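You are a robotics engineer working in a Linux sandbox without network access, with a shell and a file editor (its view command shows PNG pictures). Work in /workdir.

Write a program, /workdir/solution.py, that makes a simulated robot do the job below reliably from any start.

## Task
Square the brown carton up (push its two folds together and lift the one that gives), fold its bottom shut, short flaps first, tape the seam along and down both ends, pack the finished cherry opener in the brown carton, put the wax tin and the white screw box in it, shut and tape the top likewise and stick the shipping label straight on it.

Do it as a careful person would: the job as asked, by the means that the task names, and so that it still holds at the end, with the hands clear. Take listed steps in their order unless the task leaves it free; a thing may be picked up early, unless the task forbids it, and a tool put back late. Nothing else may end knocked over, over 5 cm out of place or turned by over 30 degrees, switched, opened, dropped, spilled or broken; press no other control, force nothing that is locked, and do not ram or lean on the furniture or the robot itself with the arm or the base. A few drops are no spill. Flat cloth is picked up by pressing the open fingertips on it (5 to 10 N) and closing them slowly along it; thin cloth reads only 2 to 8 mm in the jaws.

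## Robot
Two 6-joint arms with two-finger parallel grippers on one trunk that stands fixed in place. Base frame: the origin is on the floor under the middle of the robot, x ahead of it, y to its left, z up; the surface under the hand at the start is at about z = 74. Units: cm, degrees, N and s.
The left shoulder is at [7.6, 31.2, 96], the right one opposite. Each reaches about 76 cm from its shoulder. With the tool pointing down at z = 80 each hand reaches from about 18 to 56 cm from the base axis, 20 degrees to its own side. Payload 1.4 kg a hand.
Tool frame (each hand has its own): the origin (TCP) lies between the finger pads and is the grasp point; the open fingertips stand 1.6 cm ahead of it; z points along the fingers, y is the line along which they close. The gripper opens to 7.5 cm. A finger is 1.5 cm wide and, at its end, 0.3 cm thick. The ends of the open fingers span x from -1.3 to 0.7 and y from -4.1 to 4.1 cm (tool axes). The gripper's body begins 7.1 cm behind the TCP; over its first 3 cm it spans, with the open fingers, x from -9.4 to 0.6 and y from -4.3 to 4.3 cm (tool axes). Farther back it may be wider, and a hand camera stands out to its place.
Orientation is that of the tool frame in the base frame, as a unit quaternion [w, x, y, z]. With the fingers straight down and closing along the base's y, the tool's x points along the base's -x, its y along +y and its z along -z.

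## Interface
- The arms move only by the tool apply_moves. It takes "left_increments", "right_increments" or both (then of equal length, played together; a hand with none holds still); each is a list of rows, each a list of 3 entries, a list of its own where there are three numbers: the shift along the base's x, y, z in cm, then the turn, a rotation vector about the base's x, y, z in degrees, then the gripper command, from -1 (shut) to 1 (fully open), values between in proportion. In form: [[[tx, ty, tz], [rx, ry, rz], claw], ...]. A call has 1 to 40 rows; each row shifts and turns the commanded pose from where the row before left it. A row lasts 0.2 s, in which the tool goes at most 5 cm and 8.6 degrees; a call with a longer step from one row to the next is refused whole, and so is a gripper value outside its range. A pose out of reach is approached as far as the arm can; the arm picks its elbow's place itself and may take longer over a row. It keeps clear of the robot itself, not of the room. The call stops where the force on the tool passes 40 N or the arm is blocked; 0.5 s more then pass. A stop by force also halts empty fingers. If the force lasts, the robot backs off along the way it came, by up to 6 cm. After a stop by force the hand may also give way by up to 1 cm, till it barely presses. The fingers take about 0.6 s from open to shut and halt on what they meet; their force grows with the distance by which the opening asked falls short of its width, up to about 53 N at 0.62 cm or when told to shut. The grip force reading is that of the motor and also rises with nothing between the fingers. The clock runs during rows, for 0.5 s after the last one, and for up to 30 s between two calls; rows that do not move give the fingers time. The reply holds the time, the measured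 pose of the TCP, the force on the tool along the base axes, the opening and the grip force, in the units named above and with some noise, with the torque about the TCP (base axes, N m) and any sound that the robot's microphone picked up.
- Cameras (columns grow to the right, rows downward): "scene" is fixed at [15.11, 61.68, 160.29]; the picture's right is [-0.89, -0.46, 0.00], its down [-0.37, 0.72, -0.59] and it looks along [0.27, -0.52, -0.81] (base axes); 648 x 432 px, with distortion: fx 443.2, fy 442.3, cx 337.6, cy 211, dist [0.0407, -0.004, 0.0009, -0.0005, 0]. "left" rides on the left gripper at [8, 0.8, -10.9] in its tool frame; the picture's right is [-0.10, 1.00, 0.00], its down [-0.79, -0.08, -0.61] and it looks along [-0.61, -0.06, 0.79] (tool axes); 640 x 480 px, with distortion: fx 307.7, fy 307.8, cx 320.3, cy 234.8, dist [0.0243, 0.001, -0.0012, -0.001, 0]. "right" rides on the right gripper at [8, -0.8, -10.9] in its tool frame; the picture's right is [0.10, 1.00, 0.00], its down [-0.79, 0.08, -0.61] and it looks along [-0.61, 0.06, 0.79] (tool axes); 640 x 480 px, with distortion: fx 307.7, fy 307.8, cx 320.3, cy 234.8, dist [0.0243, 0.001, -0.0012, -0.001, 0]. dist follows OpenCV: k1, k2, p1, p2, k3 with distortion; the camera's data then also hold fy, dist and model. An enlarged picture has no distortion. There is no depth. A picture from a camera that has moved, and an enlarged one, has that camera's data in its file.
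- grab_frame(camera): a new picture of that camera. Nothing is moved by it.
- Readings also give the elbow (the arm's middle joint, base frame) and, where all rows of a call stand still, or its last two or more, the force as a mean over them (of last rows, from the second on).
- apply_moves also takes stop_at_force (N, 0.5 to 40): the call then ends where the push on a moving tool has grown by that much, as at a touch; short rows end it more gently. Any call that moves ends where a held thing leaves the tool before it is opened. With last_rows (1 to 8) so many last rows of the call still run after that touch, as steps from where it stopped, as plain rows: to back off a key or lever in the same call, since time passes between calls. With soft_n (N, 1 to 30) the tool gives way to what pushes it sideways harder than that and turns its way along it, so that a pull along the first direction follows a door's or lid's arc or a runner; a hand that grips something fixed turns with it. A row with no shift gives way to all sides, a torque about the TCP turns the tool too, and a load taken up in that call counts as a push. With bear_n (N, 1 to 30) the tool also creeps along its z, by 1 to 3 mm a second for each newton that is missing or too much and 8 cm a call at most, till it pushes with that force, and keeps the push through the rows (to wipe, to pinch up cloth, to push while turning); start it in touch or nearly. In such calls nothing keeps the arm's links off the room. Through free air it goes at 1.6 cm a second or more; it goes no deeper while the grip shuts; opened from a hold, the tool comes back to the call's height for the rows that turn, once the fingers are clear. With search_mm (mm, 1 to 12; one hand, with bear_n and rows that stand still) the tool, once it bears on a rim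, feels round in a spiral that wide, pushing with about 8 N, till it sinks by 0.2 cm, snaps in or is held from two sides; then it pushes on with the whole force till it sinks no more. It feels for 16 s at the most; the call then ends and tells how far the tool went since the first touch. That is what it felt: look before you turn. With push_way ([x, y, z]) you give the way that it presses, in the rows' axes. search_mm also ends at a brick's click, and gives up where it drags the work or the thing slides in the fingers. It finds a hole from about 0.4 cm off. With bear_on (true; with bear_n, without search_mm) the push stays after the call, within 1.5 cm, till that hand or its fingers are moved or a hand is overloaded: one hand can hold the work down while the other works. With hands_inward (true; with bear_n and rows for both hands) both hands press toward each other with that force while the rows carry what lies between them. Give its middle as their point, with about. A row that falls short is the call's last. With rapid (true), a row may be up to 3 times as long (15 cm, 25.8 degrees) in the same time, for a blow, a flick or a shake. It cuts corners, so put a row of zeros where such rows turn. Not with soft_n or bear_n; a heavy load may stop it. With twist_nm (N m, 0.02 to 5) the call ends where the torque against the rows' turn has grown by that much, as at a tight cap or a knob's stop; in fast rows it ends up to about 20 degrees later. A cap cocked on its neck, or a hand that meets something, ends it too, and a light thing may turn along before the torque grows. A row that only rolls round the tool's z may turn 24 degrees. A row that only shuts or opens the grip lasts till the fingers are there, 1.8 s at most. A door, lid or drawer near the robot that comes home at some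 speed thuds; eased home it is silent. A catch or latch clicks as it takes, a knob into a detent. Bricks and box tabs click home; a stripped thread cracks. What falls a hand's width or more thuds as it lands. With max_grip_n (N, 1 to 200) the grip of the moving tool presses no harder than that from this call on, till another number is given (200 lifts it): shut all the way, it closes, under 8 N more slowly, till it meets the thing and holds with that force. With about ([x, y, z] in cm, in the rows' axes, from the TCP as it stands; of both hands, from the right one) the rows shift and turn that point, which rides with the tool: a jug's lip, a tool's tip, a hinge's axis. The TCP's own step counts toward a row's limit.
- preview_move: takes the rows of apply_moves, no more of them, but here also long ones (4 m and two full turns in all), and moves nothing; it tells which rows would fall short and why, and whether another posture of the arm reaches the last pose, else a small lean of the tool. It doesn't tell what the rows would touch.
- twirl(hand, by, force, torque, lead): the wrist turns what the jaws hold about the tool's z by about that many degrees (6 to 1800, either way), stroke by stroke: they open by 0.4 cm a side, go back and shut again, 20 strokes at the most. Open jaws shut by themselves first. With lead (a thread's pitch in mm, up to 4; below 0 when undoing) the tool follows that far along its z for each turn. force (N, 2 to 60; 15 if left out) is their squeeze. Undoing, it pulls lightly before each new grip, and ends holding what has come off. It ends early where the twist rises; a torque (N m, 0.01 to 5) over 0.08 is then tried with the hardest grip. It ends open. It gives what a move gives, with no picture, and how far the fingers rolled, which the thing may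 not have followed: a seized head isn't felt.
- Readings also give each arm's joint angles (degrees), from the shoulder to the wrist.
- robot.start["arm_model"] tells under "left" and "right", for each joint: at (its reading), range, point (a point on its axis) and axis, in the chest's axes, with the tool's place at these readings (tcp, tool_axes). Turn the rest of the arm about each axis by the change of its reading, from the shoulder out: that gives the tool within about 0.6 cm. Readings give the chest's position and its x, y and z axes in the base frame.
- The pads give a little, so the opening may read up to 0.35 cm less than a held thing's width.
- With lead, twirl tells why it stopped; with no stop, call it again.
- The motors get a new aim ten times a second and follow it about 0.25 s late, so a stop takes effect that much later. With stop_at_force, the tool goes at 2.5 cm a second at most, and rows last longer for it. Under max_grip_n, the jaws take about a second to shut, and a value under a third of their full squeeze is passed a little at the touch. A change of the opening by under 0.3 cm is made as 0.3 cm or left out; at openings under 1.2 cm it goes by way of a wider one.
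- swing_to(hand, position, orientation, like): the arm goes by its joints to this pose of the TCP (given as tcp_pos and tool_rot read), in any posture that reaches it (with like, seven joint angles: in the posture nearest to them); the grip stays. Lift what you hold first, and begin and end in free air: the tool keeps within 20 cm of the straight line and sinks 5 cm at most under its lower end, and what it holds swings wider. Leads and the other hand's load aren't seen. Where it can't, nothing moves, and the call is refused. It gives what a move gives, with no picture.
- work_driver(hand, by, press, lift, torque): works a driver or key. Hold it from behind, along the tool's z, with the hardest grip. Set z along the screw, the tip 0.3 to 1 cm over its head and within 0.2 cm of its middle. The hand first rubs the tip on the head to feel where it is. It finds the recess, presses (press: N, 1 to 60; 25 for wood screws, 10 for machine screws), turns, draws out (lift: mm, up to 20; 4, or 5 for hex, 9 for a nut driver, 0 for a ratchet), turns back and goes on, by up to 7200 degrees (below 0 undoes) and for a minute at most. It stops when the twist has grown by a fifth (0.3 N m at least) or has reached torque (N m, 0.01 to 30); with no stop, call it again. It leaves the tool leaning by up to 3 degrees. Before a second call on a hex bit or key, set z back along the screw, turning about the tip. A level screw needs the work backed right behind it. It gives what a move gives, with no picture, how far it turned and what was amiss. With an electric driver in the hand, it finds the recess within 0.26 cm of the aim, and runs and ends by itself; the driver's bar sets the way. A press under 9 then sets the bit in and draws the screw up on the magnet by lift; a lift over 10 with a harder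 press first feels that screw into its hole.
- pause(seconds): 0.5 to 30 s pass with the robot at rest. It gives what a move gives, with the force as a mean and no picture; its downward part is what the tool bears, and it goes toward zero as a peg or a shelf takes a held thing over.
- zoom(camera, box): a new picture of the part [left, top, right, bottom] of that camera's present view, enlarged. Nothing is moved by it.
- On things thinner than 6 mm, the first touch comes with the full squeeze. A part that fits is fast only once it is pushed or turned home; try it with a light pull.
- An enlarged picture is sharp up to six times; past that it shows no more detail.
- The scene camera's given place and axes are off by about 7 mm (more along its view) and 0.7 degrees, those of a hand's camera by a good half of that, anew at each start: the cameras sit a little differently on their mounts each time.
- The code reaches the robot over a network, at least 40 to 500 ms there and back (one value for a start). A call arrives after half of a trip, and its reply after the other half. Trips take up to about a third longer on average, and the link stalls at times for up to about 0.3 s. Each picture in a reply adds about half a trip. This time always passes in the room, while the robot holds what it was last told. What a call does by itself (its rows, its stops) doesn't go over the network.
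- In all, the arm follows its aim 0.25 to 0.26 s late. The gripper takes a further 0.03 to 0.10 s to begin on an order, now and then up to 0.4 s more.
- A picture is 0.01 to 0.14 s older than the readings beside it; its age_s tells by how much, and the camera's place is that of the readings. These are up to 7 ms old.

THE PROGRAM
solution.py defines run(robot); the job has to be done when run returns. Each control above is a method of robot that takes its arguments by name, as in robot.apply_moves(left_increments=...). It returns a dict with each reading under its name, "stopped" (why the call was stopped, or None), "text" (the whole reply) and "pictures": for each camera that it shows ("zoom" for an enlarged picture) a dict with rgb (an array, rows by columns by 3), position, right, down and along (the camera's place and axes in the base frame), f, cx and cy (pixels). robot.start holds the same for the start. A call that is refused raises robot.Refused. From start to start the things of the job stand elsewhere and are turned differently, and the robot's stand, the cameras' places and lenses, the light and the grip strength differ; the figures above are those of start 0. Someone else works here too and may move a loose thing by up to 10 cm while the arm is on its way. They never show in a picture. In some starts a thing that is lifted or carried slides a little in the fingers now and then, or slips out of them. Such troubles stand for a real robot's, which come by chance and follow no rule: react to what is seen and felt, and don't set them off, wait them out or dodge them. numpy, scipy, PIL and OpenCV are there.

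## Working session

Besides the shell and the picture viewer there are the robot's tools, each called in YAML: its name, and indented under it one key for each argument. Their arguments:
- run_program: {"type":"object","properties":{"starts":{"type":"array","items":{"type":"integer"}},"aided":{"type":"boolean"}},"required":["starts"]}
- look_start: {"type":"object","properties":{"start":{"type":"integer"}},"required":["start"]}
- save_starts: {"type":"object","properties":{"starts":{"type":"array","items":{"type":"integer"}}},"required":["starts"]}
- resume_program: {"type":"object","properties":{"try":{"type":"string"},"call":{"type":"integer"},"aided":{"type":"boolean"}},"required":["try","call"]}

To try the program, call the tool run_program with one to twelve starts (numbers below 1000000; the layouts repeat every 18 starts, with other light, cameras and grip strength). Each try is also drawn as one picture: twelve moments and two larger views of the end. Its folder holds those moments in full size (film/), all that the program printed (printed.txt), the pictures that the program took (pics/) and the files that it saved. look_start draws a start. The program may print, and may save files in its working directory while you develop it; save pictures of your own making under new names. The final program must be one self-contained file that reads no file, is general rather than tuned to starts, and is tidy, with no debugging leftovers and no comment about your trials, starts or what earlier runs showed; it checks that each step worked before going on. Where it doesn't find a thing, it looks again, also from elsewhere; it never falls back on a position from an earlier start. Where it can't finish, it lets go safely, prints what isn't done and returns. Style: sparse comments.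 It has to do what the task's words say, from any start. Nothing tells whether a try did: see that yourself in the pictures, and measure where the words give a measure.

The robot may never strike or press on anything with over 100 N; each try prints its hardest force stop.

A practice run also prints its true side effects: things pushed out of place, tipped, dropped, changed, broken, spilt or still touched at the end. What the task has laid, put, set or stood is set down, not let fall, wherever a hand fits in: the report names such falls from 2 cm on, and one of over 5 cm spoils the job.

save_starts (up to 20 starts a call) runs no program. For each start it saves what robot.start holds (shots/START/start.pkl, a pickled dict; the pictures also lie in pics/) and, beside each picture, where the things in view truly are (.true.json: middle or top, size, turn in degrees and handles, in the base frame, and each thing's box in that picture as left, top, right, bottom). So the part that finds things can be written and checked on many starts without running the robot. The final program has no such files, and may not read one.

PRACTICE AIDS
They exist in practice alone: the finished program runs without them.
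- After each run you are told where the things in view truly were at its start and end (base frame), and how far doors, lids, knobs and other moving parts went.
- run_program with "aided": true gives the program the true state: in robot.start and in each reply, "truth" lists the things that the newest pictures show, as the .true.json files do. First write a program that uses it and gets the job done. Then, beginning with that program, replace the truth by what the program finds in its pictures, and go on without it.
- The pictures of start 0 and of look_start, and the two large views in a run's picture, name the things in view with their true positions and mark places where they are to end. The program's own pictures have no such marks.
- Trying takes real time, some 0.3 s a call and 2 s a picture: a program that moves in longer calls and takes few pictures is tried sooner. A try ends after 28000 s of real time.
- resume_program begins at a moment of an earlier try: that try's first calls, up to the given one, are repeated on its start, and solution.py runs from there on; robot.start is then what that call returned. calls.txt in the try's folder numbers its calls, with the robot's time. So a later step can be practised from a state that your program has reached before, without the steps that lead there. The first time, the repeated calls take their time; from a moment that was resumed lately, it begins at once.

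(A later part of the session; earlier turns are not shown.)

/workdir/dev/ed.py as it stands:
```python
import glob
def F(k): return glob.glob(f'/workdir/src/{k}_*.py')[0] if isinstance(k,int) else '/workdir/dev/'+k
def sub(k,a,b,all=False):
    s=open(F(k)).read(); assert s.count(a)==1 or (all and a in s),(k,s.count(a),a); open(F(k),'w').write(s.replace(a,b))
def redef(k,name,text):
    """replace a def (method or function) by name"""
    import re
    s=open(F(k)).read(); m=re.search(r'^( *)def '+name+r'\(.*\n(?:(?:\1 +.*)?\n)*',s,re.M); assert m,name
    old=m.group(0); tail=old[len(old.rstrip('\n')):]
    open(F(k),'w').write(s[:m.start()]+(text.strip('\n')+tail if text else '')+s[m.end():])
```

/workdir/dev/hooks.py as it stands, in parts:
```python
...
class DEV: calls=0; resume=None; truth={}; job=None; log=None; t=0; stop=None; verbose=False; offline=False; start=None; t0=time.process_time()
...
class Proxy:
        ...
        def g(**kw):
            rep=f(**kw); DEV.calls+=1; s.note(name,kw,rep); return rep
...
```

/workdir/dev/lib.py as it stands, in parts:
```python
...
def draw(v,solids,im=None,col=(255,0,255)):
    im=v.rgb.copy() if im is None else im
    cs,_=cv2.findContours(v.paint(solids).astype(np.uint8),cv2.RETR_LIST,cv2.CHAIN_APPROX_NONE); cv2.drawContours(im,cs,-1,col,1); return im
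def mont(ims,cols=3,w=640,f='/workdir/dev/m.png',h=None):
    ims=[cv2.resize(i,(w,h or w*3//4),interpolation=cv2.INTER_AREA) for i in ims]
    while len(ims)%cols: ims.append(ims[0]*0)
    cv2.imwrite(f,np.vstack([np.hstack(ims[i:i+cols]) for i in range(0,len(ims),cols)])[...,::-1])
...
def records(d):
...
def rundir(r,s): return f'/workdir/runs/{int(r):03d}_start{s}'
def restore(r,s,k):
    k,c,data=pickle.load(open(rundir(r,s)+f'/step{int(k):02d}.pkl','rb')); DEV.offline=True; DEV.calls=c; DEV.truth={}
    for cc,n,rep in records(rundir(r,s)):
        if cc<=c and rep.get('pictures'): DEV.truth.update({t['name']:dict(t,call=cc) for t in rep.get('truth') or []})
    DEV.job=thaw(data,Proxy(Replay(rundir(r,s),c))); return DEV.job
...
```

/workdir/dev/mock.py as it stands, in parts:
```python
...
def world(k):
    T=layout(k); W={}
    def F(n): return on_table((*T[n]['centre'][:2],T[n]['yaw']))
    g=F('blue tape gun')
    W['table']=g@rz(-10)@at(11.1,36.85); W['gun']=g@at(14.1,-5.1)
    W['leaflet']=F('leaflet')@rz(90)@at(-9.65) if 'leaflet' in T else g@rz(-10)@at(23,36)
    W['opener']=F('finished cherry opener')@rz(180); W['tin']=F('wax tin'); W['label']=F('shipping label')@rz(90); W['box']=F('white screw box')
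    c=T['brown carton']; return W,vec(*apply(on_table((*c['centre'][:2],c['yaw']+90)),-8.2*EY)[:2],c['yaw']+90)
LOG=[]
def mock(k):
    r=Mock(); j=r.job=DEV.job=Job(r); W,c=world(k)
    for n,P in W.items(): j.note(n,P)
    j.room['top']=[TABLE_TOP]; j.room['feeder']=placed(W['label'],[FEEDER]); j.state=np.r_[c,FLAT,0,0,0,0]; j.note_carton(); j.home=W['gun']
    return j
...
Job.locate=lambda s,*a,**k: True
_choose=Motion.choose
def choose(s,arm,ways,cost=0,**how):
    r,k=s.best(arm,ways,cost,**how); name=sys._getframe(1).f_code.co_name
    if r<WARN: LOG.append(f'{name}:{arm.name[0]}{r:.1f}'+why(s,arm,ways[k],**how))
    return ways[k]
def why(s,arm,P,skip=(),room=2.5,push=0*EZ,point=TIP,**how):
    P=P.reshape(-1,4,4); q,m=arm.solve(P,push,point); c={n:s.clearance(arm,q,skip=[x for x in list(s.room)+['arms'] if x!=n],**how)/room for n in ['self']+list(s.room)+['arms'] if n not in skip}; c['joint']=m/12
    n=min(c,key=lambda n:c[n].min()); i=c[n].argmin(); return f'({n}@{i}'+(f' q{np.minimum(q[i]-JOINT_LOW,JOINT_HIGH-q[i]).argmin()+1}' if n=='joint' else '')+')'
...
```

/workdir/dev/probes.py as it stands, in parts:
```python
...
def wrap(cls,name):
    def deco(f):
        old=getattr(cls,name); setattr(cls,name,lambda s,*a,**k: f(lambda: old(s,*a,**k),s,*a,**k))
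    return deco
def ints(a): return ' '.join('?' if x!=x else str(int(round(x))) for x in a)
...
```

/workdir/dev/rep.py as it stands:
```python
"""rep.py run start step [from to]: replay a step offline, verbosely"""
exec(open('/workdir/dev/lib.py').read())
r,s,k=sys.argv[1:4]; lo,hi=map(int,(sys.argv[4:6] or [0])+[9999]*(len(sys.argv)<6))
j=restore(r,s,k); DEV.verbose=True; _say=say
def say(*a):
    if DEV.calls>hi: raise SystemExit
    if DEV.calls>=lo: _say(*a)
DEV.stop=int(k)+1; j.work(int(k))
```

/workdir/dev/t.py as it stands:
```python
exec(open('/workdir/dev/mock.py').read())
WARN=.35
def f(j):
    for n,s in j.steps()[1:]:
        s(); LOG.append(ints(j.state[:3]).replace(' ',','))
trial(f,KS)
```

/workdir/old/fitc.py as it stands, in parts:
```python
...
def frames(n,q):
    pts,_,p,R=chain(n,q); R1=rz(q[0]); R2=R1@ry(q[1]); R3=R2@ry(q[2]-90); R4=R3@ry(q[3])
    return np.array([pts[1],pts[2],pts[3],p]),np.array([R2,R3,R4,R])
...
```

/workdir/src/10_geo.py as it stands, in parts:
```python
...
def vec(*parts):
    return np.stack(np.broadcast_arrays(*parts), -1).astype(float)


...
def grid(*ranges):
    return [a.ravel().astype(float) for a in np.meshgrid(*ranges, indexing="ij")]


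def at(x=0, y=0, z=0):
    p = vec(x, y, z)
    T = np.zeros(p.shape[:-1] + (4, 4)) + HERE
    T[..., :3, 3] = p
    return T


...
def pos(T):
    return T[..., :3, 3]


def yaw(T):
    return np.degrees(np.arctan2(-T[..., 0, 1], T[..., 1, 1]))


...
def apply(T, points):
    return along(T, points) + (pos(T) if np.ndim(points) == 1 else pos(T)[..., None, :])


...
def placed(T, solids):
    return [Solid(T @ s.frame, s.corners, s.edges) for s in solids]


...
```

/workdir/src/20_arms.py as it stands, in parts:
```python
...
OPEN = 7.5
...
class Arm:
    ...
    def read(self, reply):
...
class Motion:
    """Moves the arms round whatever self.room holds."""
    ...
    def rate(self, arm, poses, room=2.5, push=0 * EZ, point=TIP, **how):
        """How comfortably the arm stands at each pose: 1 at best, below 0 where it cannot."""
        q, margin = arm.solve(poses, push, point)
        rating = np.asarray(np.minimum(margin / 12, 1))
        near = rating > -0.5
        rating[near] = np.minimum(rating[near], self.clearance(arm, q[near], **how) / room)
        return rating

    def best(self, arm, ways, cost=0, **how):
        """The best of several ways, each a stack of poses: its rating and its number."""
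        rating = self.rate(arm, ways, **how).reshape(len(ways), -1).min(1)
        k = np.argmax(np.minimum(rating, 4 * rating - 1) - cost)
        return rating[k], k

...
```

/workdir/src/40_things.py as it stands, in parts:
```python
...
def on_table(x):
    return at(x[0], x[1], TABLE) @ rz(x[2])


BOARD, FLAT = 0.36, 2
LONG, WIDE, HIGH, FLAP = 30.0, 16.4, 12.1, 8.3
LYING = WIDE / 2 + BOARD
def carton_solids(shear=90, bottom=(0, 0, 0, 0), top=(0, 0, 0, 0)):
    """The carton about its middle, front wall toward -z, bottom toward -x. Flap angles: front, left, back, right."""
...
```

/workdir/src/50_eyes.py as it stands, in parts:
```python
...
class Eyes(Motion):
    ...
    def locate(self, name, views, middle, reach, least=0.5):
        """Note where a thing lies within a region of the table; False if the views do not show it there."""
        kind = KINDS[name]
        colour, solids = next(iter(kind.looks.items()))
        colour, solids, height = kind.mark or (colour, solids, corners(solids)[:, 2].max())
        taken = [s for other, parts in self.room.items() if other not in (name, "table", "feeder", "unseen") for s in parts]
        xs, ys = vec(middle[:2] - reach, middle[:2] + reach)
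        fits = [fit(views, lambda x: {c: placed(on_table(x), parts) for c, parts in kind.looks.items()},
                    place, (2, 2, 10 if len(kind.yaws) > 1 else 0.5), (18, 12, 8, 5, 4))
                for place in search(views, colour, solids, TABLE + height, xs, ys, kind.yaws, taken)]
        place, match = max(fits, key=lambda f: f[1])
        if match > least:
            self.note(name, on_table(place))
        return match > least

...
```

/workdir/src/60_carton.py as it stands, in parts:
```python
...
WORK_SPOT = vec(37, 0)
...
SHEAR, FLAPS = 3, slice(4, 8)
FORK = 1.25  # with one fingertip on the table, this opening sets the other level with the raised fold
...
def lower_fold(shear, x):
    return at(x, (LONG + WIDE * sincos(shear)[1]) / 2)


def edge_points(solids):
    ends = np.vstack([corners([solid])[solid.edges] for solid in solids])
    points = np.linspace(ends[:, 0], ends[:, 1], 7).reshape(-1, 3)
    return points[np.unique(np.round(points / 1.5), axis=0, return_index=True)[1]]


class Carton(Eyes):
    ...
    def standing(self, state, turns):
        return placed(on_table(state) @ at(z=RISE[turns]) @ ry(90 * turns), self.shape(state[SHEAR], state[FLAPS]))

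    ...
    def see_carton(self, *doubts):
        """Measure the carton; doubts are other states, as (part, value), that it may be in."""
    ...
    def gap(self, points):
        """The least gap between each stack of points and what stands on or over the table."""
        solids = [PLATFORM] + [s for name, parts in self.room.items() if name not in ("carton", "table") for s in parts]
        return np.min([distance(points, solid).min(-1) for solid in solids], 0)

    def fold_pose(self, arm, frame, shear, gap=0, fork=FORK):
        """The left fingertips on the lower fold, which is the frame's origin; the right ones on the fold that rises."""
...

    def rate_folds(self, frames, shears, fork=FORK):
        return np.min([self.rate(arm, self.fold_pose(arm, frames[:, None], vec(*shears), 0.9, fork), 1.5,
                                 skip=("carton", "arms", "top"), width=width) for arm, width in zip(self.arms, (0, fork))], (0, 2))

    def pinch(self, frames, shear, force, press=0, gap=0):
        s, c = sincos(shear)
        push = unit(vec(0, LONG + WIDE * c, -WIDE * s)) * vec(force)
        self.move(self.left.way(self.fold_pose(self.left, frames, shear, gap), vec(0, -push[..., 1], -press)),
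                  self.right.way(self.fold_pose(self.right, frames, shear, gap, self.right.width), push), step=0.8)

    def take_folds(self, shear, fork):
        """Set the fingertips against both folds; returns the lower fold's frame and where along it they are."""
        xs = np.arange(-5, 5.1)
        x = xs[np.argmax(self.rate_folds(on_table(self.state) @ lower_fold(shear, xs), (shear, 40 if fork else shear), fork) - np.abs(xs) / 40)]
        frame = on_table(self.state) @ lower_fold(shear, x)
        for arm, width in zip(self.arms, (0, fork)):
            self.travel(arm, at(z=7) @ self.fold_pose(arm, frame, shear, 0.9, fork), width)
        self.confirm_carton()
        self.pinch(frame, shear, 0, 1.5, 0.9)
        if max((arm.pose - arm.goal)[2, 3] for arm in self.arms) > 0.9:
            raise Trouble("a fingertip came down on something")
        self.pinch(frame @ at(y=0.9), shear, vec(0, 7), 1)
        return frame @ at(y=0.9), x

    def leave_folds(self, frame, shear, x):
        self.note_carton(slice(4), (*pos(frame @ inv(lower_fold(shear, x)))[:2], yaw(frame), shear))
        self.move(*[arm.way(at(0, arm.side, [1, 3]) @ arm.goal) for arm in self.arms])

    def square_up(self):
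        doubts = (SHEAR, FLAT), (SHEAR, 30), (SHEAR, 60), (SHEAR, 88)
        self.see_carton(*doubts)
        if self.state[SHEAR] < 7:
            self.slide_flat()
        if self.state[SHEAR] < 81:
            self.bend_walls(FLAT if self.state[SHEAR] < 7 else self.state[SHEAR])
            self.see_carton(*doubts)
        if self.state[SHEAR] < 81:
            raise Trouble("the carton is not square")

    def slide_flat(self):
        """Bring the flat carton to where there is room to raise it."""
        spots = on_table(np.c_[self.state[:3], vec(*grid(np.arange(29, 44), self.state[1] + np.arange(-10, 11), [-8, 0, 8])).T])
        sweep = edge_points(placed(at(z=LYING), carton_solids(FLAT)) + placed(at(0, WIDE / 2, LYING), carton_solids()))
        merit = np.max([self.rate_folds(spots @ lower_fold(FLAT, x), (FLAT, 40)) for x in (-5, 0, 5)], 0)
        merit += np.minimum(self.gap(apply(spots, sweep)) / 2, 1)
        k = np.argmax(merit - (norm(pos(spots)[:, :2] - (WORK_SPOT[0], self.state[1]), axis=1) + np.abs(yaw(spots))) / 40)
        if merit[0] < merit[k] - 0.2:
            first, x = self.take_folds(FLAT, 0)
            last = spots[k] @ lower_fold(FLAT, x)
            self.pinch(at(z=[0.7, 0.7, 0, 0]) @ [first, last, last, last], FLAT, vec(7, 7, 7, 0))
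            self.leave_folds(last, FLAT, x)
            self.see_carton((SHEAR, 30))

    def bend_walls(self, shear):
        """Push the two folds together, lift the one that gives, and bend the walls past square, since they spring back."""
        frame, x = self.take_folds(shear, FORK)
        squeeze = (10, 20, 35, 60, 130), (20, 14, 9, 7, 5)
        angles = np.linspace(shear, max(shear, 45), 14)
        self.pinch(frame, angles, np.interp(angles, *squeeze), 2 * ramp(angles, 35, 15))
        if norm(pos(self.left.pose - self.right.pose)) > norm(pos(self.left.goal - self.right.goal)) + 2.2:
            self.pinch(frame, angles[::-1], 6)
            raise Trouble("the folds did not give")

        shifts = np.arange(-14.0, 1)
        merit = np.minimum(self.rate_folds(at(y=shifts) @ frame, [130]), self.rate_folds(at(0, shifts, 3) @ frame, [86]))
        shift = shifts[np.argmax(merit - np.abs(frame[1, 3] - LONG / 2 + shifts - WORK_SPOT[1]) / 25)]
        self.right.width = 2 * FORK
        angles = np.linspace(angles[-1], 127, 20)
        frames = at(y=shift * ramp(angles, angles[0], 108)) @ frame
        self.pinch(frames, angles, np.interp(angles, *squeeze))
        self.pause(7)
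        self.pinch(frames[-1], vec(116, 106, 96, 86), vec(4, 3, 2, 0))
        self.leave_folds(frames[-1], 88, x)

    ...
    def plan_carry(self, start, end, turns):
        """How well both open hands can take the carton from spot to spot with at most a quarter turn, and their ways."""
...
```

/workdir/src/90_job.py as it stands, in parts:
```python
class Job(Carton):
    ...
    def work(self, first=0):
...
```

```bash
cd /workdir && cat > /tmp/e.py <<'EOF'
exec(open('/workdir/dev/ed.py').read())
sub(50,'(name, "table", "feeder", "unseen")','(name, "top", "table", "feeder", "unseen")')
sub(60,'not in ("carton", "table")','not in ("carton", "top")')
sub('mock.py','''_choose=Motion.choose
def choose(s,arm,ways,cost=0,**how):
    r,k=s.best(arm,ways,cost,**how); name=sys._getframe(1).f_code.co_name
''','''@wrap(Job,'carry')
def _(go,s,spot,turns):
    r,ways=s.plan_carry(s.state[:3],spot,turns)
    if r<WARN: LOG.append(f'carry{r:.1f}'+''.join(why(s,a,P,push=F,skip=('carton','arms'),width=OPEN) for a,P,F in ways))
    go()
def choose(s,arm,ways,cost=0,**how):
    r,k=s.best(arm,ways,cost,**how); name=sys._getframe(1).f_code.co_name
''')
EOF
python3 /tmp/e.py; dev/py dev/t.py 10 | cut -c1-230; cat > dev/t2.py <<'EOF'
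exec(open('/workdir/dev/mock.py').read())
for k in range(18):
    W,c=world(k); print(k,ints(c),*[f'{n[:3]} '+ints((*pos(P)[:2],yaw(P))) for n,P in W.items() if n!='table'],sep='|')
EOF
dev/py dev/t2.py
```

```text
10 pinch>r-0.7(self@2) leave_folds>r-0.7(self@0) pinch>r-0.4(self@0) pinch>r-0.6(self@3) 34,-16,-8 37,-4,0 | 171s cpu7
0|45 -10 2|gun 60 -50 10|lea 66 -8 -3|ope 47 24 -5|tin 68 18 78|lab 68 -42 -16|box 70 29 -77
1|30 -3 7|gun 45 -40 10|lea 47 8 1|ope 27 33 0|tin 48 42 -175|lab 54 -35 5|box 49 34 23
2|45 -5 -7|gun 60 -40 10|lea 63 -3 -1|ope 42 32 3|tin 61 27 -13|lab 76 -35 -15|box 73 37 -45
3|33 -16 12|gun 45 -50 10|lea 52 -13 0|ope 32 24 5|tin 59 26 79|lab 56 -46 34|box 54 17 -101
4|34 -11 0|gun 50 -50 10|lea 58 -12 0|ope 34 24 0|tin 63 22 -179|lab 60 -44 0|box 63 31 -32
5|47 4 -3|gun 60 -35 10|lea 63 1 -4|ope 44 42 1|tin 69 30 39|lab 76 -30 -35|box 77 39 -104
6|42 -6 9|gun 55 -40 10|lea 60 -5 7|ope 37 37 -3|tin 57 32 -9|lab 64 -37 -8|box 70 27 -30
7|34 -6 0|gun 50 -45 10|lea 58 -7 0|ope 42 32 178|tin 62 25 -37|lab 60 -39 0|box 54 -6 114
8|32 -6 4|gun 45 -40 10|lea 49 -3 5|ope 30 34 -1|tin 58 39 -120|lab 62 -35 -3|box 52 27 43
9|40 4 0|gun 55 -35 10|lea 63 3 0|ope 39 39 0|tin 60 28 12|lab 64 -29 0|box 69 40 -148
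10|35 -16 -6|gun 50 -50 10|lea 55 -10 -7|ope 31 22 1|tin 50 25 150|lab 65 -46 9|box 63 28 23
11|40 -5 13|gun 60 -45 10|lea 67 -9 0|ope 46 30 -1|tin 67 32 132|lab 77 -39 5|box 66 17 -1
12|34 -1 0|gun 50 -40 10|lea 58 -2 0|ope 34 34 0|tin 61 24 100|lab 60 -34 0|box 62 38 -37
13|40 -11 0|gun 55 -50 10|lea 63 -12 0|ope 39 24 0|tin 59 30 144|lab 64 -44 0|box 59 1 -70
14|35 -8 -6|gun 55 -45 10|lea 60 -8 0|ope 40 31 -6|tin 60 29 -141|lab 63 -39 13|box 64 19 111
15|42 2 1|gun 60 -35 10|lea 61 0 1|ope 45 42 -1|tin 69 33 88|lab 69 -33 16|box 74 41 -51
16|44 -4 14|gun 55 -40 10|lea 63 0 1|ope 37 38 1|tin 68 38 -147|lab 72 -36 24|box 57 31 116
17|40 -6 0|gun 55 -45 10|lea 63 -7 0|ope 39 29 0|tin 59 36 -170|lab 64 -39 0|box 69 25 140
```

```bash
cd /workdir && cat > dev/t2.py <<'EOF'
exec(open('/workdir/dev/mock.py').read())
for k in (1,3,8,10,4):
    self=mock(k)
    spots = on_table(np.c_[self.state[:3], vec(*grid(np.arange(29, 44), self.state[1] + np.arange(-10, 11), [-16,-8, 0, 8,16])).T])
    sweep = edge_points(placed(at(z=LYING), carton_solids(FLAT)) + placed(at(0, WIDE / 2, LYING), carton_solids()))
    r=np.array([self.rate_folds(spots @ lower_fold(FLAT, x), (FLAT, 40)) for x in (-5,-2.5, 0,2.5, 5)]); g=self.gap(apply(spots, sweep))
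    for i in np.argsort(-(np.minimum(r.max(0),g/2)))[:3]: print(k,pos(spots[i])[:2],round(yaw(spots[i])),r[:,i],g[i].round(1))
EOF
dev/py dev/t2.py
```

```text
1 [31.   1.7] 0 [-0.8 -0.8 -0.8 -0.   0.3] 0.2
1 [32.   1.7] 0 [-0.8 -0.8 -0.8  0.1  0.3] 0.1
1 [32.   0.7] 0 [-0.4 -0.4 -0.4 -0.2  0. ] 0.1
3 [35. -9.] 0 [-1.1 -0.3 -0.1  0.1  0.5] 1.6
3 [ 34. -11.] 0 [-1.  -1.1 -0.9 -0.3  0.4] 3.2
3 [ 34. -10.] 0 [-0.6 -0.6 -0.3 -0.2  0.4] 2.5
8 [32.   1.8] 0 [-1.2 -0.4 -0.4 -0.4  0.5] 1.1
8 [31.   1.8] 0 [-1.2 -0.6 -0.4 -0.4  0.2] 1.0
8 [33.   0.8] 0 [-0.9 -0.4 -0.4 -0.1  0.4] 0.3
10 [ 33.  -14.5] -8 [ 0.7 -0.  -1.  -1.  -1.9] 2.1
10 [ 34.  -15.5] -8 [ 0.5 -0.2 -1.  -1.5 -1.9] 1.3
10 [ 34.  -14.5] -8 [ 0.5 -0.2 -1.  -1.1 -1.9] 2.3
4 [ 33. -15.] -8 [ 0.6 -0.  -0.9 -1.  -1.9] 1.6
4 [41. -8.] 0 [-0.4 -0.4  0.4  0.7 -0.9] 1.2
4 [40. -8.] 0 [-0.4 -0.4 -0.2  0.7 -0.3] 1.2
```

```bash
cd /workdir && cat > dev/t2.py <<'EOF'
exec(open('/workdir/dev/mock.py').read())
for k in (10,4,3):
    self=mock(k); X=(-5.5,-2.5, 0,2.5, 5.5)
    spots = on_table(np.c_[self.state[:3], vec(*grid(np.arange(29, 44), self.state[1] + np.arange(-10, 11), [-12,-8,-4, 0, 4,8])).T])
    sweep = edge_points(placed(at(z=LYING), carton_solids(FLAT)) + placed(at(0, WIDE / 2, LYING), carton_solids()))
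    r=np.array([np.minimum(self.rate_folds(spots @ lower_fold(FLAT, x), (FLAT, 30,60)),self.rate_folds(spots @ lower_fold(FLAT, x), (FLAT,),0)) for x in X]); g=self.gap(apply(spots, sweep))
    print(self.rate_folds(spots[0]@lower_fold(FLAT,vec(*X)),(FLAT,),0))
    for i in np.argsort(-(np.minimum(r.max(0),g/2)))[:4]: print(k,pos(spots[i])[:2],round(yaw(spots[i])),r[:,i],g[i].round(1))
EOF
dev/py dev/t2.py
```

```text
[-0.   0.1 -0.3 -1.2 -1.4]
10 [ 36.  -10.5] 4 [-1.2 -0.4 -0.7 -0.4  0.5] 1.2
10 [36.  -9.5] 4 [-1.2 -0.5 -0.6 -0.5  0.5] 0.8
10 [35.  -9.5] 4 [-1.2 -0.5 -0.6 -0.7  0.4] 0.8
10 [ 35.  -13.5] 8 [-1.2 -1.2 -1.2 -1.2  0.3] 0.9
[-0.4 -0.4  0.3  0.3  0.5]
4 [37. -8.] 0 [-1.2 -0.4 -0.4 -0.4  0.7] 1.2
4 [41. -8.] 0 [-0.4 -0.4  0.4  0.7 -1.2] 1.2
4 [40. -8.] 0 [-0.4 -0.4 -0.2  0.7 -0.6] 1.2
4 [38. -8.] 0 [-1.  -0.4 -0.4  0.1  0.7] 1.2
[-3.5 -2.  -0.3  0.6  0. ]
3 [ 34. -10.] 0 [-0.7 -0.6 -0.3 -0.2  0.5] 2.5
3 [ 34. -11.] 0 [-1.  -1.1 -0.9 -0.3  0.4] 3.2
3 [34. -9.] 0 [-1.2 -1.  -0.1  0.1  0.4] 1.5
3 [35. -9.] -4 [-1.  -0.2 -0.2 -0.1  0.4] 0.8
```

```bash
cd /workdir && cat > /tmp/e.py <<'EOF'
exec(open('/workdir/dev/ed.py').read())
redef(60,'rate_folds','''
    def rate_folds(self, frames, shears, fork=FORK):
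        return np.min([self.rate(arm, self.fold_pose(arm, frames[:, None], vec(*shears), 0.9, fork), 1.5,
                                 skip=("carton", "arms", "top"), width=width) for arm, width in zip(self.arms, (0, fork))], (0, 2))

    def along_folds(self, shears, fork):
        """Where along the folds the hands have most room."""
        xs = np.linspace(-5, 5, 11)
        return xs[np.argmax(self.rate_folds(on_table(self.state) @ lower_fold(shears[0], xs), shears, fork) - np.abs(xs) / 40)]
''')
sub(60,'''    def take_folds(self, shear, fork):
        """Set the fingertips against both folds; returns the lower fold's frame and where along it they are."""
        xs = np.arange(-5, 5.1)
        x = xs[np.argmax(self.rate_folds(on_table(self.state) @ lower_fold(shear, xs), (shear, 40 if fork else shear), fork) - np.abs(xs) / 40)]
''','''    def take_folds(self, shear, fork, x):
        """Set the fingertips against both folds; returns the lower fold's frame."""
''')
sub(60,"return frame @ at(y=0.9), x","return frame @ at(y=0.9)")
redef(60,'slide_flat','''
    def slide_flat(self):
        """Bring the flat carton to where there is room to raise it."""
        x = self.along_folds([FLAT], 0)
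        spots = on_table(np.c_[self.state[:3], grid(np.arange(29, 44), self.state[1] + np.arange(-10, 11), np.arange(-8, 9, 4))])
        sweep = edge_points(placed(at(z=LYING), carton_solids(FLAT)) + placed(at(0, WIDE / 2, LYING), carton_solids()))
        merit = np.min([np.max([self.rate_folds(spots @ lower_fold(FLAT, u), (FLAT, 30, 60)) for u in (-5, 0, 2.5, 5)], 0),
                        self.rate_folds(spots @ lower_fold(FLAT, x), [FLAT], 0) + 0.3, self.gap(apply(spots, sweep)) / 2], 0)
        k = np.argmax(merit - (norm(pos(spots)[:, :2] - (WORK_SPOT[0], self.state[1]), axis=1) + np.abs(yaw(spots)) / 2) / 50)
        if merit[0] < merit[k] - 0.2:
            first, last = self.take_folds(FLAT, 0, x), spots[k] @ lower_fold(FLAT, x)
            self.pinch(at(z=[0.7, 0.7, 0, 0]) @ [first, last, last, last], FLAT, vec(7, 7, 7, 0))
            self.leave_folds(last, FLAT, x)
            self.see_carton((SHEAR, 30))
''')
sub(60,"        frame, x = self.take_folds(shear, FORK)\n","        x = self.along_folds((shear, 30, 60), FORK)\n        frame = self.take_folds(shear, FORK, x)\n")
EOF
python3 /tmp/e.py; dev/both dev/t.py | cut -c1-230; dev/py dev/rep.py 56 9 0 36 36 | tail -1; python3 dev/build.py
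```

```text
0 35,-13,-4 37,-6,0 37,-2,0 | 203s cpu10
1 32,0,0 carry0.2(opener@10)(joint@7 q3) carry0.2(self@1)(joint@7 q4) 35,0,0 | 166s cpu9
2 34,-5,4 37,0,0 | 164s cpu8
3 34,-11,0 carry0.3(joint@7 q4)(joint@7 q4) 34,-6,0 37,-2,0 | 197s cpu10
4 41,-9,0 37,-6,0 37,-2,0 | 162s cpu8
5 37,-1,0 | 150s cpu7
6 34,0,-8 37,0,0 | 171s cpu7
7 34,-5,0 34,-3,0 37,0,0 | 174s cpu9
8 32,-3,4 carry0.3(joint@10 q4)(joint@3 q3) 36,0,0 | 171s cpu8
9 39,-1,-8 37,0,0 | 146s cpu8
10 36,-16,-8 37,-4,0 | 173s cpu9
11 35,-8,0 37,0,0 | 170s cpu7
12 41,0,0 37,0,0 | 150s cpu8
13 39,-14,-8 37,-6,0 37,-2,0 | 195s cpu10
14 34,-7,-8 37,-3,0 37,0,0 | 193s cpu8
15 37,0,0 | 148s cpu7
16 39,-1,-8 37,0,0 | 145s cpu6
17 39,-9,-8 37,-6,0 37,0,0 | 163s cpu9
halt at 1 #36 t75 cpu6
1361 lines
```

run_program:
  starts: [1,10,14]
  aided: true

```text
start 1: the program ran to its end; ended at 298 s after 137 calls; force stops 0; side effects: none; picture: runs/058_start1/film.png
truly, at the start (base frame, cm): brown carton middle [29.4, 4.8, 74.2], turned -83.0 degrees; finished cherry opener middle [27.2, 32.7, 76.0], turned -180.0 degrees; brown carton inside top [24.0, 4.1, 82.6], turned -83.0 degrees; wax tin middle [47.8, 42.0, 75.1], turned -175.0 degrees; white screw box middle [49.1, 34.0, 75.0], turned 23.0 degrees; shipping label middle [54.3, -34.8, 81.5], turned -85.0 degrees; brown carton back wall middle [31.4, -11.6, 75.1], turned to 178.0 degrees (shut 90.0, open 0.0); brown carton back bottom flap middle [21.2, -12.8, 75.1], turned to 0.0 degrees (shut 90.0, open 0.0); brown carton front bottom flap middle [19.2, 3.6, 74.2], turned to 0.0 degrees (shut 90.0, open 0.0); brown carton back top flap middle [41.5, -10.4, 75.1], turned to 0.0 degrees (shut 90.0, open 0.0); brown carton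 left wall middle [28.6, 11.5, 74.9], turned to 2.0 degrees (shut 90.0, open 0.0); brown carton front top flap middle [39.6, 6.0, 74.2], turned to 0.0 degrees (shut 90.0, open 0.0); brown carton left bottom flap middle [18.8, 10.3, 74.9], turned to 0.0 degrees (shut 90.0, open 0.0); brown carton left top flap middle [38.4, 12.7, 74.9], turned to 0.0 degrees (shut 90.0, open 0.0); leaflet middle [56.4, 8.3, 87.3], turned -89.0 degrees; blue tape gun middle [30.4, -37.6, 76.9], turned 10.0 degrees
truly, at the end (base frame, cm): brown carton middle [27.0, 0.2, 88.4], turned -91.0 degrees; finished cherry opener middle [27.2, 32.7, 76.0], turned -180.0 degrees; brown carton inside top [35.4, 0.1, 93.9], turned -91.0 degrees; wax tin middle [47.8, 42.0, 75.1], turned -175.0 degrees; white screw box middle [49.1, 34.0, 75.0], turned 23.0 degrees; brown carton front bottom flap middle [27.0, 0.2, 98.7], turned to 0.3 degrees (shut 90.0, open 0.0); brown carton back wall middle [43.9, -0.2, 88.4], turned to 90.7 degrees (shut 90.0, open 0.0); brown carton back bottom flap middle [40.9, -0.1, 97.4], turned to 46.0 degrees (shut 90.0, open 0.0); brown carton right bottom flap middle [35.3, -11.0, 93.4], turned to 98.8 degrees (shut 90.0, open 0.0); brown carton left bottom flap middle [35.6, 11.1, 93.5], turned to 98.2 degrees (shut 90.0, open 0.0); brown carton back top flap middle [43.8, -0.2, 78.1], turned to 1.5 degrees (shut 90.0, open 0.0); leaflet middle [56.4, 8.3, 87.3], turned -89.0 degrees; brown carton right wall middle [35.2, -15.2, 88.4], turned to 89.3 degrees (shut 90.0, open 0.0); brown carton left wall middle [35.7, 15.2, 88.4], turned to 89.3 degrees (shut 90.0, open 0.0); brown carton front top flap middle [27.1, 0.2, 78.1], turned to 1.0 degrees (shut 90.0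, open 0.0); brown carton left top flap middle [35.7, 15.1, 78.5], turned to 1.2 degrees (shut 90.0, open 0.0)
truly, parts that move: brown carton back wall turns from 90 (shut) to 0 (open) degrees: 178 at the start, 47.2 to 178 on the way, 90.7 at the end; brown carton back bottom flap turns from 90 (shut) to 0 (open) degrees: 0 at the start, 0 to 90.7 on the way, 46 at the end; brown carton front bottom flap turns from 90 (shut) to 0 (open) degrees: 0 at the start, 0 to 0.3 on the way, 0.3 at the end; brown carton back top flap turns from 90 (shut) to 0 (open) degrees: 0 at the start, -0.4 to 2.3 on the way, 1.5 at the end; brown carton left wall turns from 90 (shut) to 0 (open) degrees: 2 at the start, 2 to 132.8 on the way, 89.3 at the end; brown carton front top flap turns from 90 (shut) to 0 (open) degrees: 0 at the start, -0.3 to 1 on the way, 1 at the end; brown carton left bottom flap turns from 90 (shut) to 0 (open) degrees: 0 at the start, 0 to 161 on the way, 98.2 at the end; brown carton left top flap turns from 90 (shut) to 0 (open) degrees: 0 at the start, 0 to 2.9 on the way, 1.2 at the end

start 10: the program ran to its end; ended at 213 s after 118 calls; force stops 0; side effects: none; picture: runs/058_start10/film.png
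truly, at the start (base frame, cm): brown carton middle [35.7, -8.3, 74.2], turned -96.0 degrees; finished cherry opener middle [31.1, 21.9, 76.0], turned -179.0 degrees; brown carton inside top [30.3, -7.8, 82.6], turned -96.0 degrees; wax tin middle [50.5, 25.0, 75.1], turned 150.0 degrees; white screw box middle [62.9, 28.1, 75.0], turned 23.0 degrees; shipping label middle [65.0, -45.5, 81.5], turned -81.0 degrees; blue tape gun middle [35.4, -47.6, 76.9], turned 10.0 degrees; brown carton left wall middle [36.3, -1.6, 74.9], turned to 2.0 degrees (shut 90.0, open 0.0); brown carton left bottom flap middle [26.5, -0.6, 74.9], turned to 0.0 degrees (shut 90.0, open 0.0); brown carton left top flap middle [46.2, -2.6, 74.9], turned to 0.0 degrees (shut 90.0, open 0.0); brown carton right bottom flap middle [23.6, -30.5, 74.5], turned to -0.0 degrees (shut 90.0, open 0.0); brown carton right wall middle [33.4, -31.5, 74.5], turned to 2.0 degrees (shut 90.0, open 0.0); brown carton front bottom flap middle [25.5, -7.3, 74.2], turned to 0.0 degrees (shut 90.0, open 0.0); brown carton back bottom flap middle [23.9, -23.7, 75.1], turned to 0.0 degrees (shut 90.0, open 0.0); brown carton back wall middle [34.1, -24.7, 75.1], turned to 178.0 degrees (shut 90.0, open 0.0); brown carton front top flap middle [45.9, -9.3, 74.2], turned to 0.0 degrees (shut 90.0, open 0.0)
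truly, at the end (base frame, cm): brown carton middle [41.2, 0.6, 74.2], turned -107.0 degrees; finished cherry opener middle [30.8, 24.2, 76.0], turned -175.0 degrees; brown carton inside top [36.0, 2.2, 82.6], turned -107.0 degrees; wax tin middle [50.5, 25.0, 75.1], turned 150.0 degrees; white screw box middle [62.9, 28.1, 75.0], turned 23.0 degrees; shipping label middle [65.0, -45.5, 81.5], turned -81.0 degrees; brown carton left wall middle [43.2, 7.0, 74.9], turned to 2.0 degrees (shut 90.0, open 0.0); brown carton left bottom flap middle [33.8, 9.9, 74.9], turned to -1.2 degrees (shut 90.0, open 0.0); brown carton left top flap middle [52.6, 4.1, 74.9], turned to -1.2 degrees (shut 90.0, open 0.0); brown carton right wall middle [34.3, -21.7, 74.5], turned to 2.0 degrees (shut 90.0, open 0.0); brown carton right bottom flap middle [24.9, -18.7, 74.5], turned to -0.1 degrees (shut 90.0, open 0.0); brown carton front bottom flap middle [31.4, 3.6, 74.3], turned to 1.1 degrees (shut 90.0, open 0.0); brown carton front top flap middle [51.0, -2.5, 74.3], turned to 1.1 degrees (shut 90.0, open 0.0); brown carton back wall middle [36.3, -15.2, 75.1], turned to 178.0 degrees (shut 90.0, open 0.0); blue tape gun middle [35.9, -47.4, 76.9], turned 6.0 degrees; brown carton back bottom flap middle [26.5, -12.2, 75.1], turned to 0.5 degrees (shut 90.0, open 0.0)
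truly, parts that move: brown carton left wall turns from 90 (shut) to 0 (open) degrees: 2 at the start, 2 to 2 on the way, 2 at the end; brown carton left bottom flap turns from 90 (shut) to 0 (open) degrees: 0 at the start, -1.2 to 0.3 on the way, -1.2 at the end; brown carton left top flap turns from 90 (shut) to 0 (open) degrees: 0 at the start, -1.2 to 0 on the way, -1.2 at the end; brown carton right bottom flap turns from 90 (shut) to 0 (open) degrees: -0 at the start, -0.1 to -0 on the way, -0.1 at the end; brown carton right wall turns from 90 (shut) to 0 (open) degrees: 2 at the start, 2 to 2 on the way, 2 at the end; brown carton front bottom flap turns from 90 (shut) to 0 (open) degrees: 0 at the start, 0 to 1.1 on the way, 1.1 at the end; brown carton back bottom flap turns from 90 (shut) to 0 (open) degrees: 0 at the start, 0 to 0.5 on the way, 0.5 at the end; brown carton back wall turns from 90 (shut) to 0 (open) degrees: 178 at the start, 178 to 178 on the way, 178 at the end

start 14: the program ran to its end; ended at 296 s after 135 calls; force stops 0; side effects: none; picture: runs/058_start14/film.png
truly, at the start (base frame, cm): brown carton middle [35.8, 0.5, 74.2], turned -96.0 degrees; finished cherry opener middle [40.0, 30.8, 76.0], turned 174.0 degrees; brown carton inside top [30.3, 1.1, 82.6], turned -96.0 degrees; wax tin middle [60.0, 28.8, 75.1], turned -141.0 degrees; white screw box middle [63.5, 18.6, 75.0], turned 111.0 degrees; shipping label middle [63.3, -39.1, 81.5], turned -77.0 degrees; brown carton back wall middle [34.0, -15.9, 75.1], turned to 178.0 degrees (shut 90.0, open 0.0); brown carton back bottom flap middle [23.8, -14.8, 75.1], turned to 0.0 degrees (shut 90.0, open 0.0); brown carton front bottom flap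 middle [25.6, 1.6, 74.2], turned to 0.0 degrees (shut 90.0, open 0.0); brown carton back top flap middle [44.1, -17.0, 75.1], turned to 0.0 degrees (shut 90.0, open 0.0); brown carton left wall middle [36.5, 7.2, 74.9], turned to 2.0 degrees (shut 90.0, open 0.0); brown carton front top flap middle [46.0, -0.6, 74.2], turned to 0.0 degrees (shut 90.0, open 0.0); brown carton left bottom flap middle [26.7, 8.3, 74.9], turned to 0.0 degrees (shut 90.0, open 0.0); brown carton left top flap middle [46.3, 6.1, 74.9], turned to 0.0 degrees (shut 90.0, open 0.0); wax rag middle [53.5, 59.3, 90.1], its own corners [[42.7, 69.8, 90.1], [42.8, 49.1, 90.1], [63.7, 49.1, 90.1], [63.6, 69.9, 90.1]], 100% lying open; blue tape gun middle [40.4, -42.6, 76.9], turned 10.0 degrees
truly, at the end (base frame, cm): brown carton middle [28.6, -1.0, 88.4], turned -95.0 degrees; finished cherry opener middle [40.0, 30.8, 76.0], turned 174.0 degrees; wax tin middle [60.0, 28.8, 75.1], turned -141.0 degrees; white screw box middle [63.5, 18.6, 75.0], turned 111.0 degrees; shipping label middle [63.3, -39.1, 81.5], turned -77.0 degrees; brown carton front bottom flap middle [31.6, -1.3, 97.4], turned to 46.0 degrees (shut 90.0, open 0.0); brown carton right bottom flap middle [36.2, -12.8, 93.4], turned to 99.3 degrees (shut 90.0, open 0.0); brown carton back bottom flap middle [42.4, -2.4, 97.4], turned to 46.0 degrees (shut 90.0, open 0.0); brown carton right wall middle [35.8, -17.0, 88.4], turned to 89.0 degrees (shut 90.0, open 0.0); brown carton left bottom flap middle [37.8, 9.2, 93.4], turned to 98.7 degrees (shut 90.0, open 0.0); brown carton back wall middle [45.4, -2.6, 88.4], turned to 91.0 degrees (shut 90.0, open 0.0); brown carton left wall middle [38.2, 13.3, 88.4], turned to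 89.0 degrees (shut 90.0, open 0.0); brown carton right top flap middle [35.8, -16.9, 78.5], turned to -0.0 degrees (shut 90.0, open 0.0); brown carton front top flap middle [28.7, -1.0, 78.1], turned to 1.2 degrees (shut 90.0, open 0.0); brown carton back top flap middle [45.3, -2.6, 78.1], turned to 0.7 degrees (shut 90.0, open 0.0); brown carton left top flap middle [38.2, 13.3, 78.5], turned to 0.0 degrees (shut 90.0, open 0.0)
truly, parts that move: brown carton back wall turns from 90 (shut) to 0 (open) degrees: 178 at the start, 47.1 to 178 on the way, 91 at the end; brown carton back bottom flap turns from 90 (shut) to 0 (open) degrees: 0 at the start, 0 to 90.6 on the way, 46 at the end; brown carton front bottom flap turns from 90 (shut) to 0 (open) degrees: 0 at the start, 0 to 90.5 on the way, 46 at the end; brown carton back top flap turns from 90 (shut) to 0 (open) degrees: 0 at the start, -1.1 to 5.6 on the way, 0.7 at the end; brown carton left wall turns from 90 (shut) to 0 (open) degrees: 2 at the start, 2 to 132.9 on the way, 89 at the end; brown carton front top flap turns from 90 (shut) to 0 (open) degrees: 0 at the start, -1.8 to 2.4 on the way, 1.2 at the end; brown carton left bottom flap turns from 90 (shut) to 0 (open) degrees: 0 at the start, 0 to 161.8 on the way, 98.7 at the end; brown carton left top flap turns from 90 (shut) to 0 (open) degrees: 0 at the start, 0 to 0 on the way, 0 at the end
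```

```bash
cd /workdir && dev/pr
```

```text
--- 058_start1
== 0 look round #0 t0 cpu0
found [29.6 -3.4 6.7] lea 0.3,0.1,1 gun 0.6,0.4,2 ope -0.2,0.3,0 tin 0.0,-0.2,0 lab 0.1,0.0,-0 box -0.0,0.3,-0
== 1 square the carton up #36 t70 cpu6
#40 see k0 [29.8 -3.4 6.5] 2 0 0 0 0 d [0.1 -0. -0.2] m1.00/1 | e [0.2 -0. -0.1] 2 0 0 0 ? tilt 0
#52 see k0 [30.6 1.6 1.1] 2 0 -1 -2 0 d [-0.4 -0. 1.1] m1.05/1 | e [-0.2 0. 0.3] 2 0 0 0 0 tilt 0
#67 see k0 [30.6 -1.8 0.6] 86 1 -1 -3 -1 d [0.2 -1.1 -0.5] m0.86/1 | e [0.4 0.2 0.3] 87 0 1 0 0 tilt 0
== 2 turn its bottom up #67 t147 cpu9
#71 see k0 [30.6 -1.7 0.8] 87 1 -1 -3 0 d [-0. 0. 0.2] m0.84/1 | e [0.3 0.3 0.1] 87 ? 1 0 0 tilt 0
#81 see k1 [30.4 -1.6 0.4] 89 2 -1 -1 -1 d [-0.1 0.1 0.4] m0.91/1 | e [0.1 0. 0.8] 89 0 1 0 0 tilt 90
== 3 fold the bottom's short flaps #81 t180 cpu12
#85 see k1 [30.7 -1.4 0.5] 88 2 -2 -3 -1 d [0.2 0.3 0.1] m0.85/1 | e [0.3 0.3 0.8] 89 0 1 0 0 tilt 90
#94 see k1 [34.6 0. 0.2] 89 2 -1 -3 2 d [0.1 0. 0.2] m0.93/1 | e [0.1 0.1 0.5] 89 0 1 0 0 tilt 90
#106 see k1 [34.9 0.1 -0.1] 91 1 92 -1 92 d [0.3 0.1 -0.3] m0.84/1 | e [0.4 0.1 0.2] 89 0 98 0 99 tilt 90
== 4 fold the bottom's long flaps #106 t249 cpu14
#110 confirm [-0.5 0.9 -0.8 -0.2] 0.89
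#116 see k1 [35.3 0.1 -0.6] 88 0 92 45 92 d [0.4 -0. -0.5] m0.90/1 | e [0.6 0.2 0.3] 89 0 98 46 99 tilt 90
#120 confirm [-0.4 1.8 -0.4 -1.5] 0.84
#120 !! the carton is not where it was confirm_carton<crease
#125 confirm [-0.4 2. -0.4 -2.4] 0.87
#125 !! the carton is not where it was confirm_carton<crease
#130 confirm [-0.4 1.3 -0.4 -1. ] 0.87
#130 !! the carton is not where it was confirm_carton<crease
#136 confirm [-0.4 1.5 -0.4 -1.7] 0.86
#136 !! the carton is not where it was confirm_carton<crease
Stopped: the carton is not where it was. Not done: fold the bottom's long flaps.
--- 058_start10
== 0 look round #0 t0 cpu0
found [34. -15.6 -3.7] lea 0.3,-0.0,-1 gun 0.2,0.4,1 ope 0.4,0.5,-2 tin -0.2,-0.3,0 lab -0.1,-0.1,-1 box 0.5,0.0,1
== 1 square the carton up #36 t70 cpu6
#40 see k0 [33.9 -15.9 -3.9] 2 1 -1 0 0 d [-0.1 -0.3 -0.2] m1.00/1 | e [-0.1 -0.3 -0.5] 2 0 0 0 ? tilt 0
#44 confirm [-0.6 0.4 1.3 0.3] 0.88
#52 see k0 [35. -13.9 -9.8] 3 5 -1 -3 0 d [0. -0. -1.8] m1.00/1 | e [-0.3 -0. -0.5] 2 0 0 0 0 tilt 0
#57 REACH move<pinch<take_folds<bend_walls
#57 !! a pose was out of reach move<pinch<take_folds<bend_walls<square_up
#64 see k0 [35.1 -13.8 -9.7] 2 8 -1 -3 0 d [0. 0. 0.1] m0.99/1 | e [-0.2 -0. -0.5] 2 0 0 0 0 tilt 0
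#76 see k0 [34.1 -13.6 -10.6] 3 9 0 -4 0 d [0.1 0.2 -2.6] m0.93/1 | e [-0.4 0. -0.3] 2 0 0 0 0 tilt 0
#81 !! a fingertip came down on something take_folds<bend_walls<square_up
#88 see k0 [34.2 -13.6 -10.5] 3 10 0 -4 0 d [0.1 -0. 0.1] m0.92/1 | e [-0.3 -0. -0.2] 2 0 0 0 0 tilt 0
#100 see k0 [34.7 -10.2 -13.6] 2 8 0 -4 0 d [2.7 3.5 -9.6] m0.95/1 | e [-0.2 -0.1 -0.2] 2 0 0 0 0 tilt 0
#106 REACH move<pinch<take_folds<bend_walls
#106 !! a pose was out of reach move<pinch<take_folds<bend_walls<square_up
#113 see k0 [36.3 -8.7 -14.6] 12 7 1 -3 1 d [1.6 1.4 -1. ] m0.69/135 | e [-1.2 -2.5 0.4] 2 1 -1 0 0 tilt 0
#117 confirm [1. 2.8 -0.7 -10.4] 1.01
#117 !! the carton is not where it was confirm_carton<take_folds<bend_walls<square_up
Stopped: the carton is not where it was. Not done: square the carton up; turn its bottom up; fold the bottom's short flaps; fold the bottom's long flaps.
--- 058_start14
== 0 look round #0 t0 cpu0
found [35.4 -6.8 -3.9] lea 0.4,0.2,0 gun 0.6,0.5,2 ope -0.1,0.2,-0 tin 0.1,-0.5,0 lab 0.3,-0.0,-0 box 0.5,0.2,-70
== 1 square the carton up #36 t62 cpu6
#40 see k0 [35.4 -6.8 -3.8] 2 0 0 0 0 d [0. 0. 0.] m1.01/1 | e [0.1 0. 0.4] 2 0 0 0 ? tilt 0
#52 see k0 [33.7 -8.4 -0.4] 3 0 1 -2 0 d [-0.3 0.4 -0.4] m1.00/1 | e [-0.2 0. 0.4] 2 0 0 0 0 tilt 0
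#67 see k0 [34. -8.8 -1.2] 87 -1 -1 -1 0 d [0.2 -1.2 -0.8] m0.90/1 | e [0.2 0.1 0.7] 87 0 0 0 0 tilt 0
== 2 turn its bottom up #67 t131 cpu9
#71 see k0 [34.1 -8.9 -1. ] 88 0 -3 -1 1 d [0.1 -0.1 0.1] m0.93/1 | e [0.3 -0. 0.9] 87 0 0 0 0 tilt 0
#80 see k0 [37.3 -3.3 -0. ] 86 0 -1 -3 1 d [0.3 -0.3 -0. ] m0.78/1 | e [0.4 -0. 0.7] 87 0 2 0 0 tilt 0
#90 see k1 [37. -2.9 -0.2] 90 1 -5 -2 0 d [-0. 0.1 -0.2] m0.95/1 | e [0.2 0.2 -0. ] 90 0 1 0 0 tilt 90
== 3 fold the bottom's short flaps #90 t191 cpu13
#94 see k1 [37. -3.1 -0.2] 90 2 -3 -1 1 d [0. -0.2 -0.1] m0.95/1 | e [0.2 0. -0.1] 90 0 1 0 0 tilt 90
#103 see k1 [37.2 -0.2 -0. ] 89 0 -2 -1 2 d [0.2 -0.2 -0. ] m0.91/1 | e [0. 0. -1.] 88 0 1 0 0 tilt 90
#115 see k1 [37.8 -0.2 0.9] 90 0 92 1 92 d [0.6 -0.1 0.9] m0.78/1 | e [0.5 0.2 -0.1] 88 0 99 0 100 tilt 90
== 4 fold the bottom's long flaps #115 t256 cpu14
#119 confirm [-0.5 0.8 -0.1 0.6] 0.95
#125 see k1 [38.3 -0.5 -0.4] 89 1 92 44 92 d [0.5 -0.3 -1.3] m0.79/1 | e [0.4 0.1 0.9] 88 0 99 46 100 tilt 90
#135 see k1 [37.8 -0.6 -1.3] 89 46 92 48 92 d [-0.5 -0. -0.9] m0.89/1 | e [0.6 0.3 1.2] 89 46 99 46 99 tilt 90
== end #135 t296 cpu16
```

```bash
cd /workdir && cat > dev/t2.py <<'EOF'
exec(open('/workdir/dev/lib.py').read())
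for c,n,r in records(rundir(58,10)):
    if c in(57,106): print(r['text'][:420],r['right_joint angles'],r['right_tcp_pos'])
j=restore(58,1,4); V=[]
@wrap(Job,'fit_carton')
def _(go,s,views,*a):
    r=go()
    if DEV.calls in(110,120,125): V.extend(draw(v,s.standing(s.state,1),draw(v,s.standing(r[0],1)),(0,255,0)) for v in views)
    return r
say=lambda *a:0
j.work(4); mont(V[:4],2,480)
EOF
dev/py dev/t2.py
```

```text
t: 110.2
left_tcp_pos: [36.76, 9.7, 76.04]
left_tool_rot: [0.025, 0.112, 0.956, -0.272]
left_force: [-0.2, -0.2, 0.5]
left_torque: [-0.03, 0.03, -0.01]
left_opening: 0.0
left_grip_force: 40.2
left_joint angles: [19.4, 39.5, 0.0, 111.1, 18.6, 60.0, 8.9]
left_elbow: [23.72, 23.7, 116.4]
right_tcp_pos: [26.55, -39.23, 76.74]
right_tool_rot: [0.032, 0.063, 0.967, 0.246]
right_force: [-0.2, 0.3, 0.4]
right_torque: [-0.01, [-37.1, 31.1, 0.0, 125.1, 37.4, 64.4, -32.8] [26.55, -39.23, 76.74]
t: 188.6
left_tcp_pos: [42.63, 11.78, 76.12]
left_tool_rot: [0.028, 0.147, 0.949, -0.278]
left_force: [-3.5, 7.0, 2.3]
left_torque: [0.03, -0.04, -0.09]
left_opening: 0.0
left_grip_force: 39.7
left_joint angles: [14.2, 48.4, 0.0, 93.0, 31.5, 58.3, -1.4]
left_elbow: [27.12, 24.7, 113.52]
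right_tcp_pos: [28.66, -33.79, 75.93]
right_tool_rot: [0.038, 0.102, 0.959, 0.262]
right_force: [-0.6, -5.5, 4.6]
right_torque: [-0. [-27.6, 30.3, 0.0, 130.4, 27.1, 60.2, -17.6] [28.66, -33.79, 75.93]
Stopped: the carton is not where it was. Not done: fold the bottom's long flaps.
```

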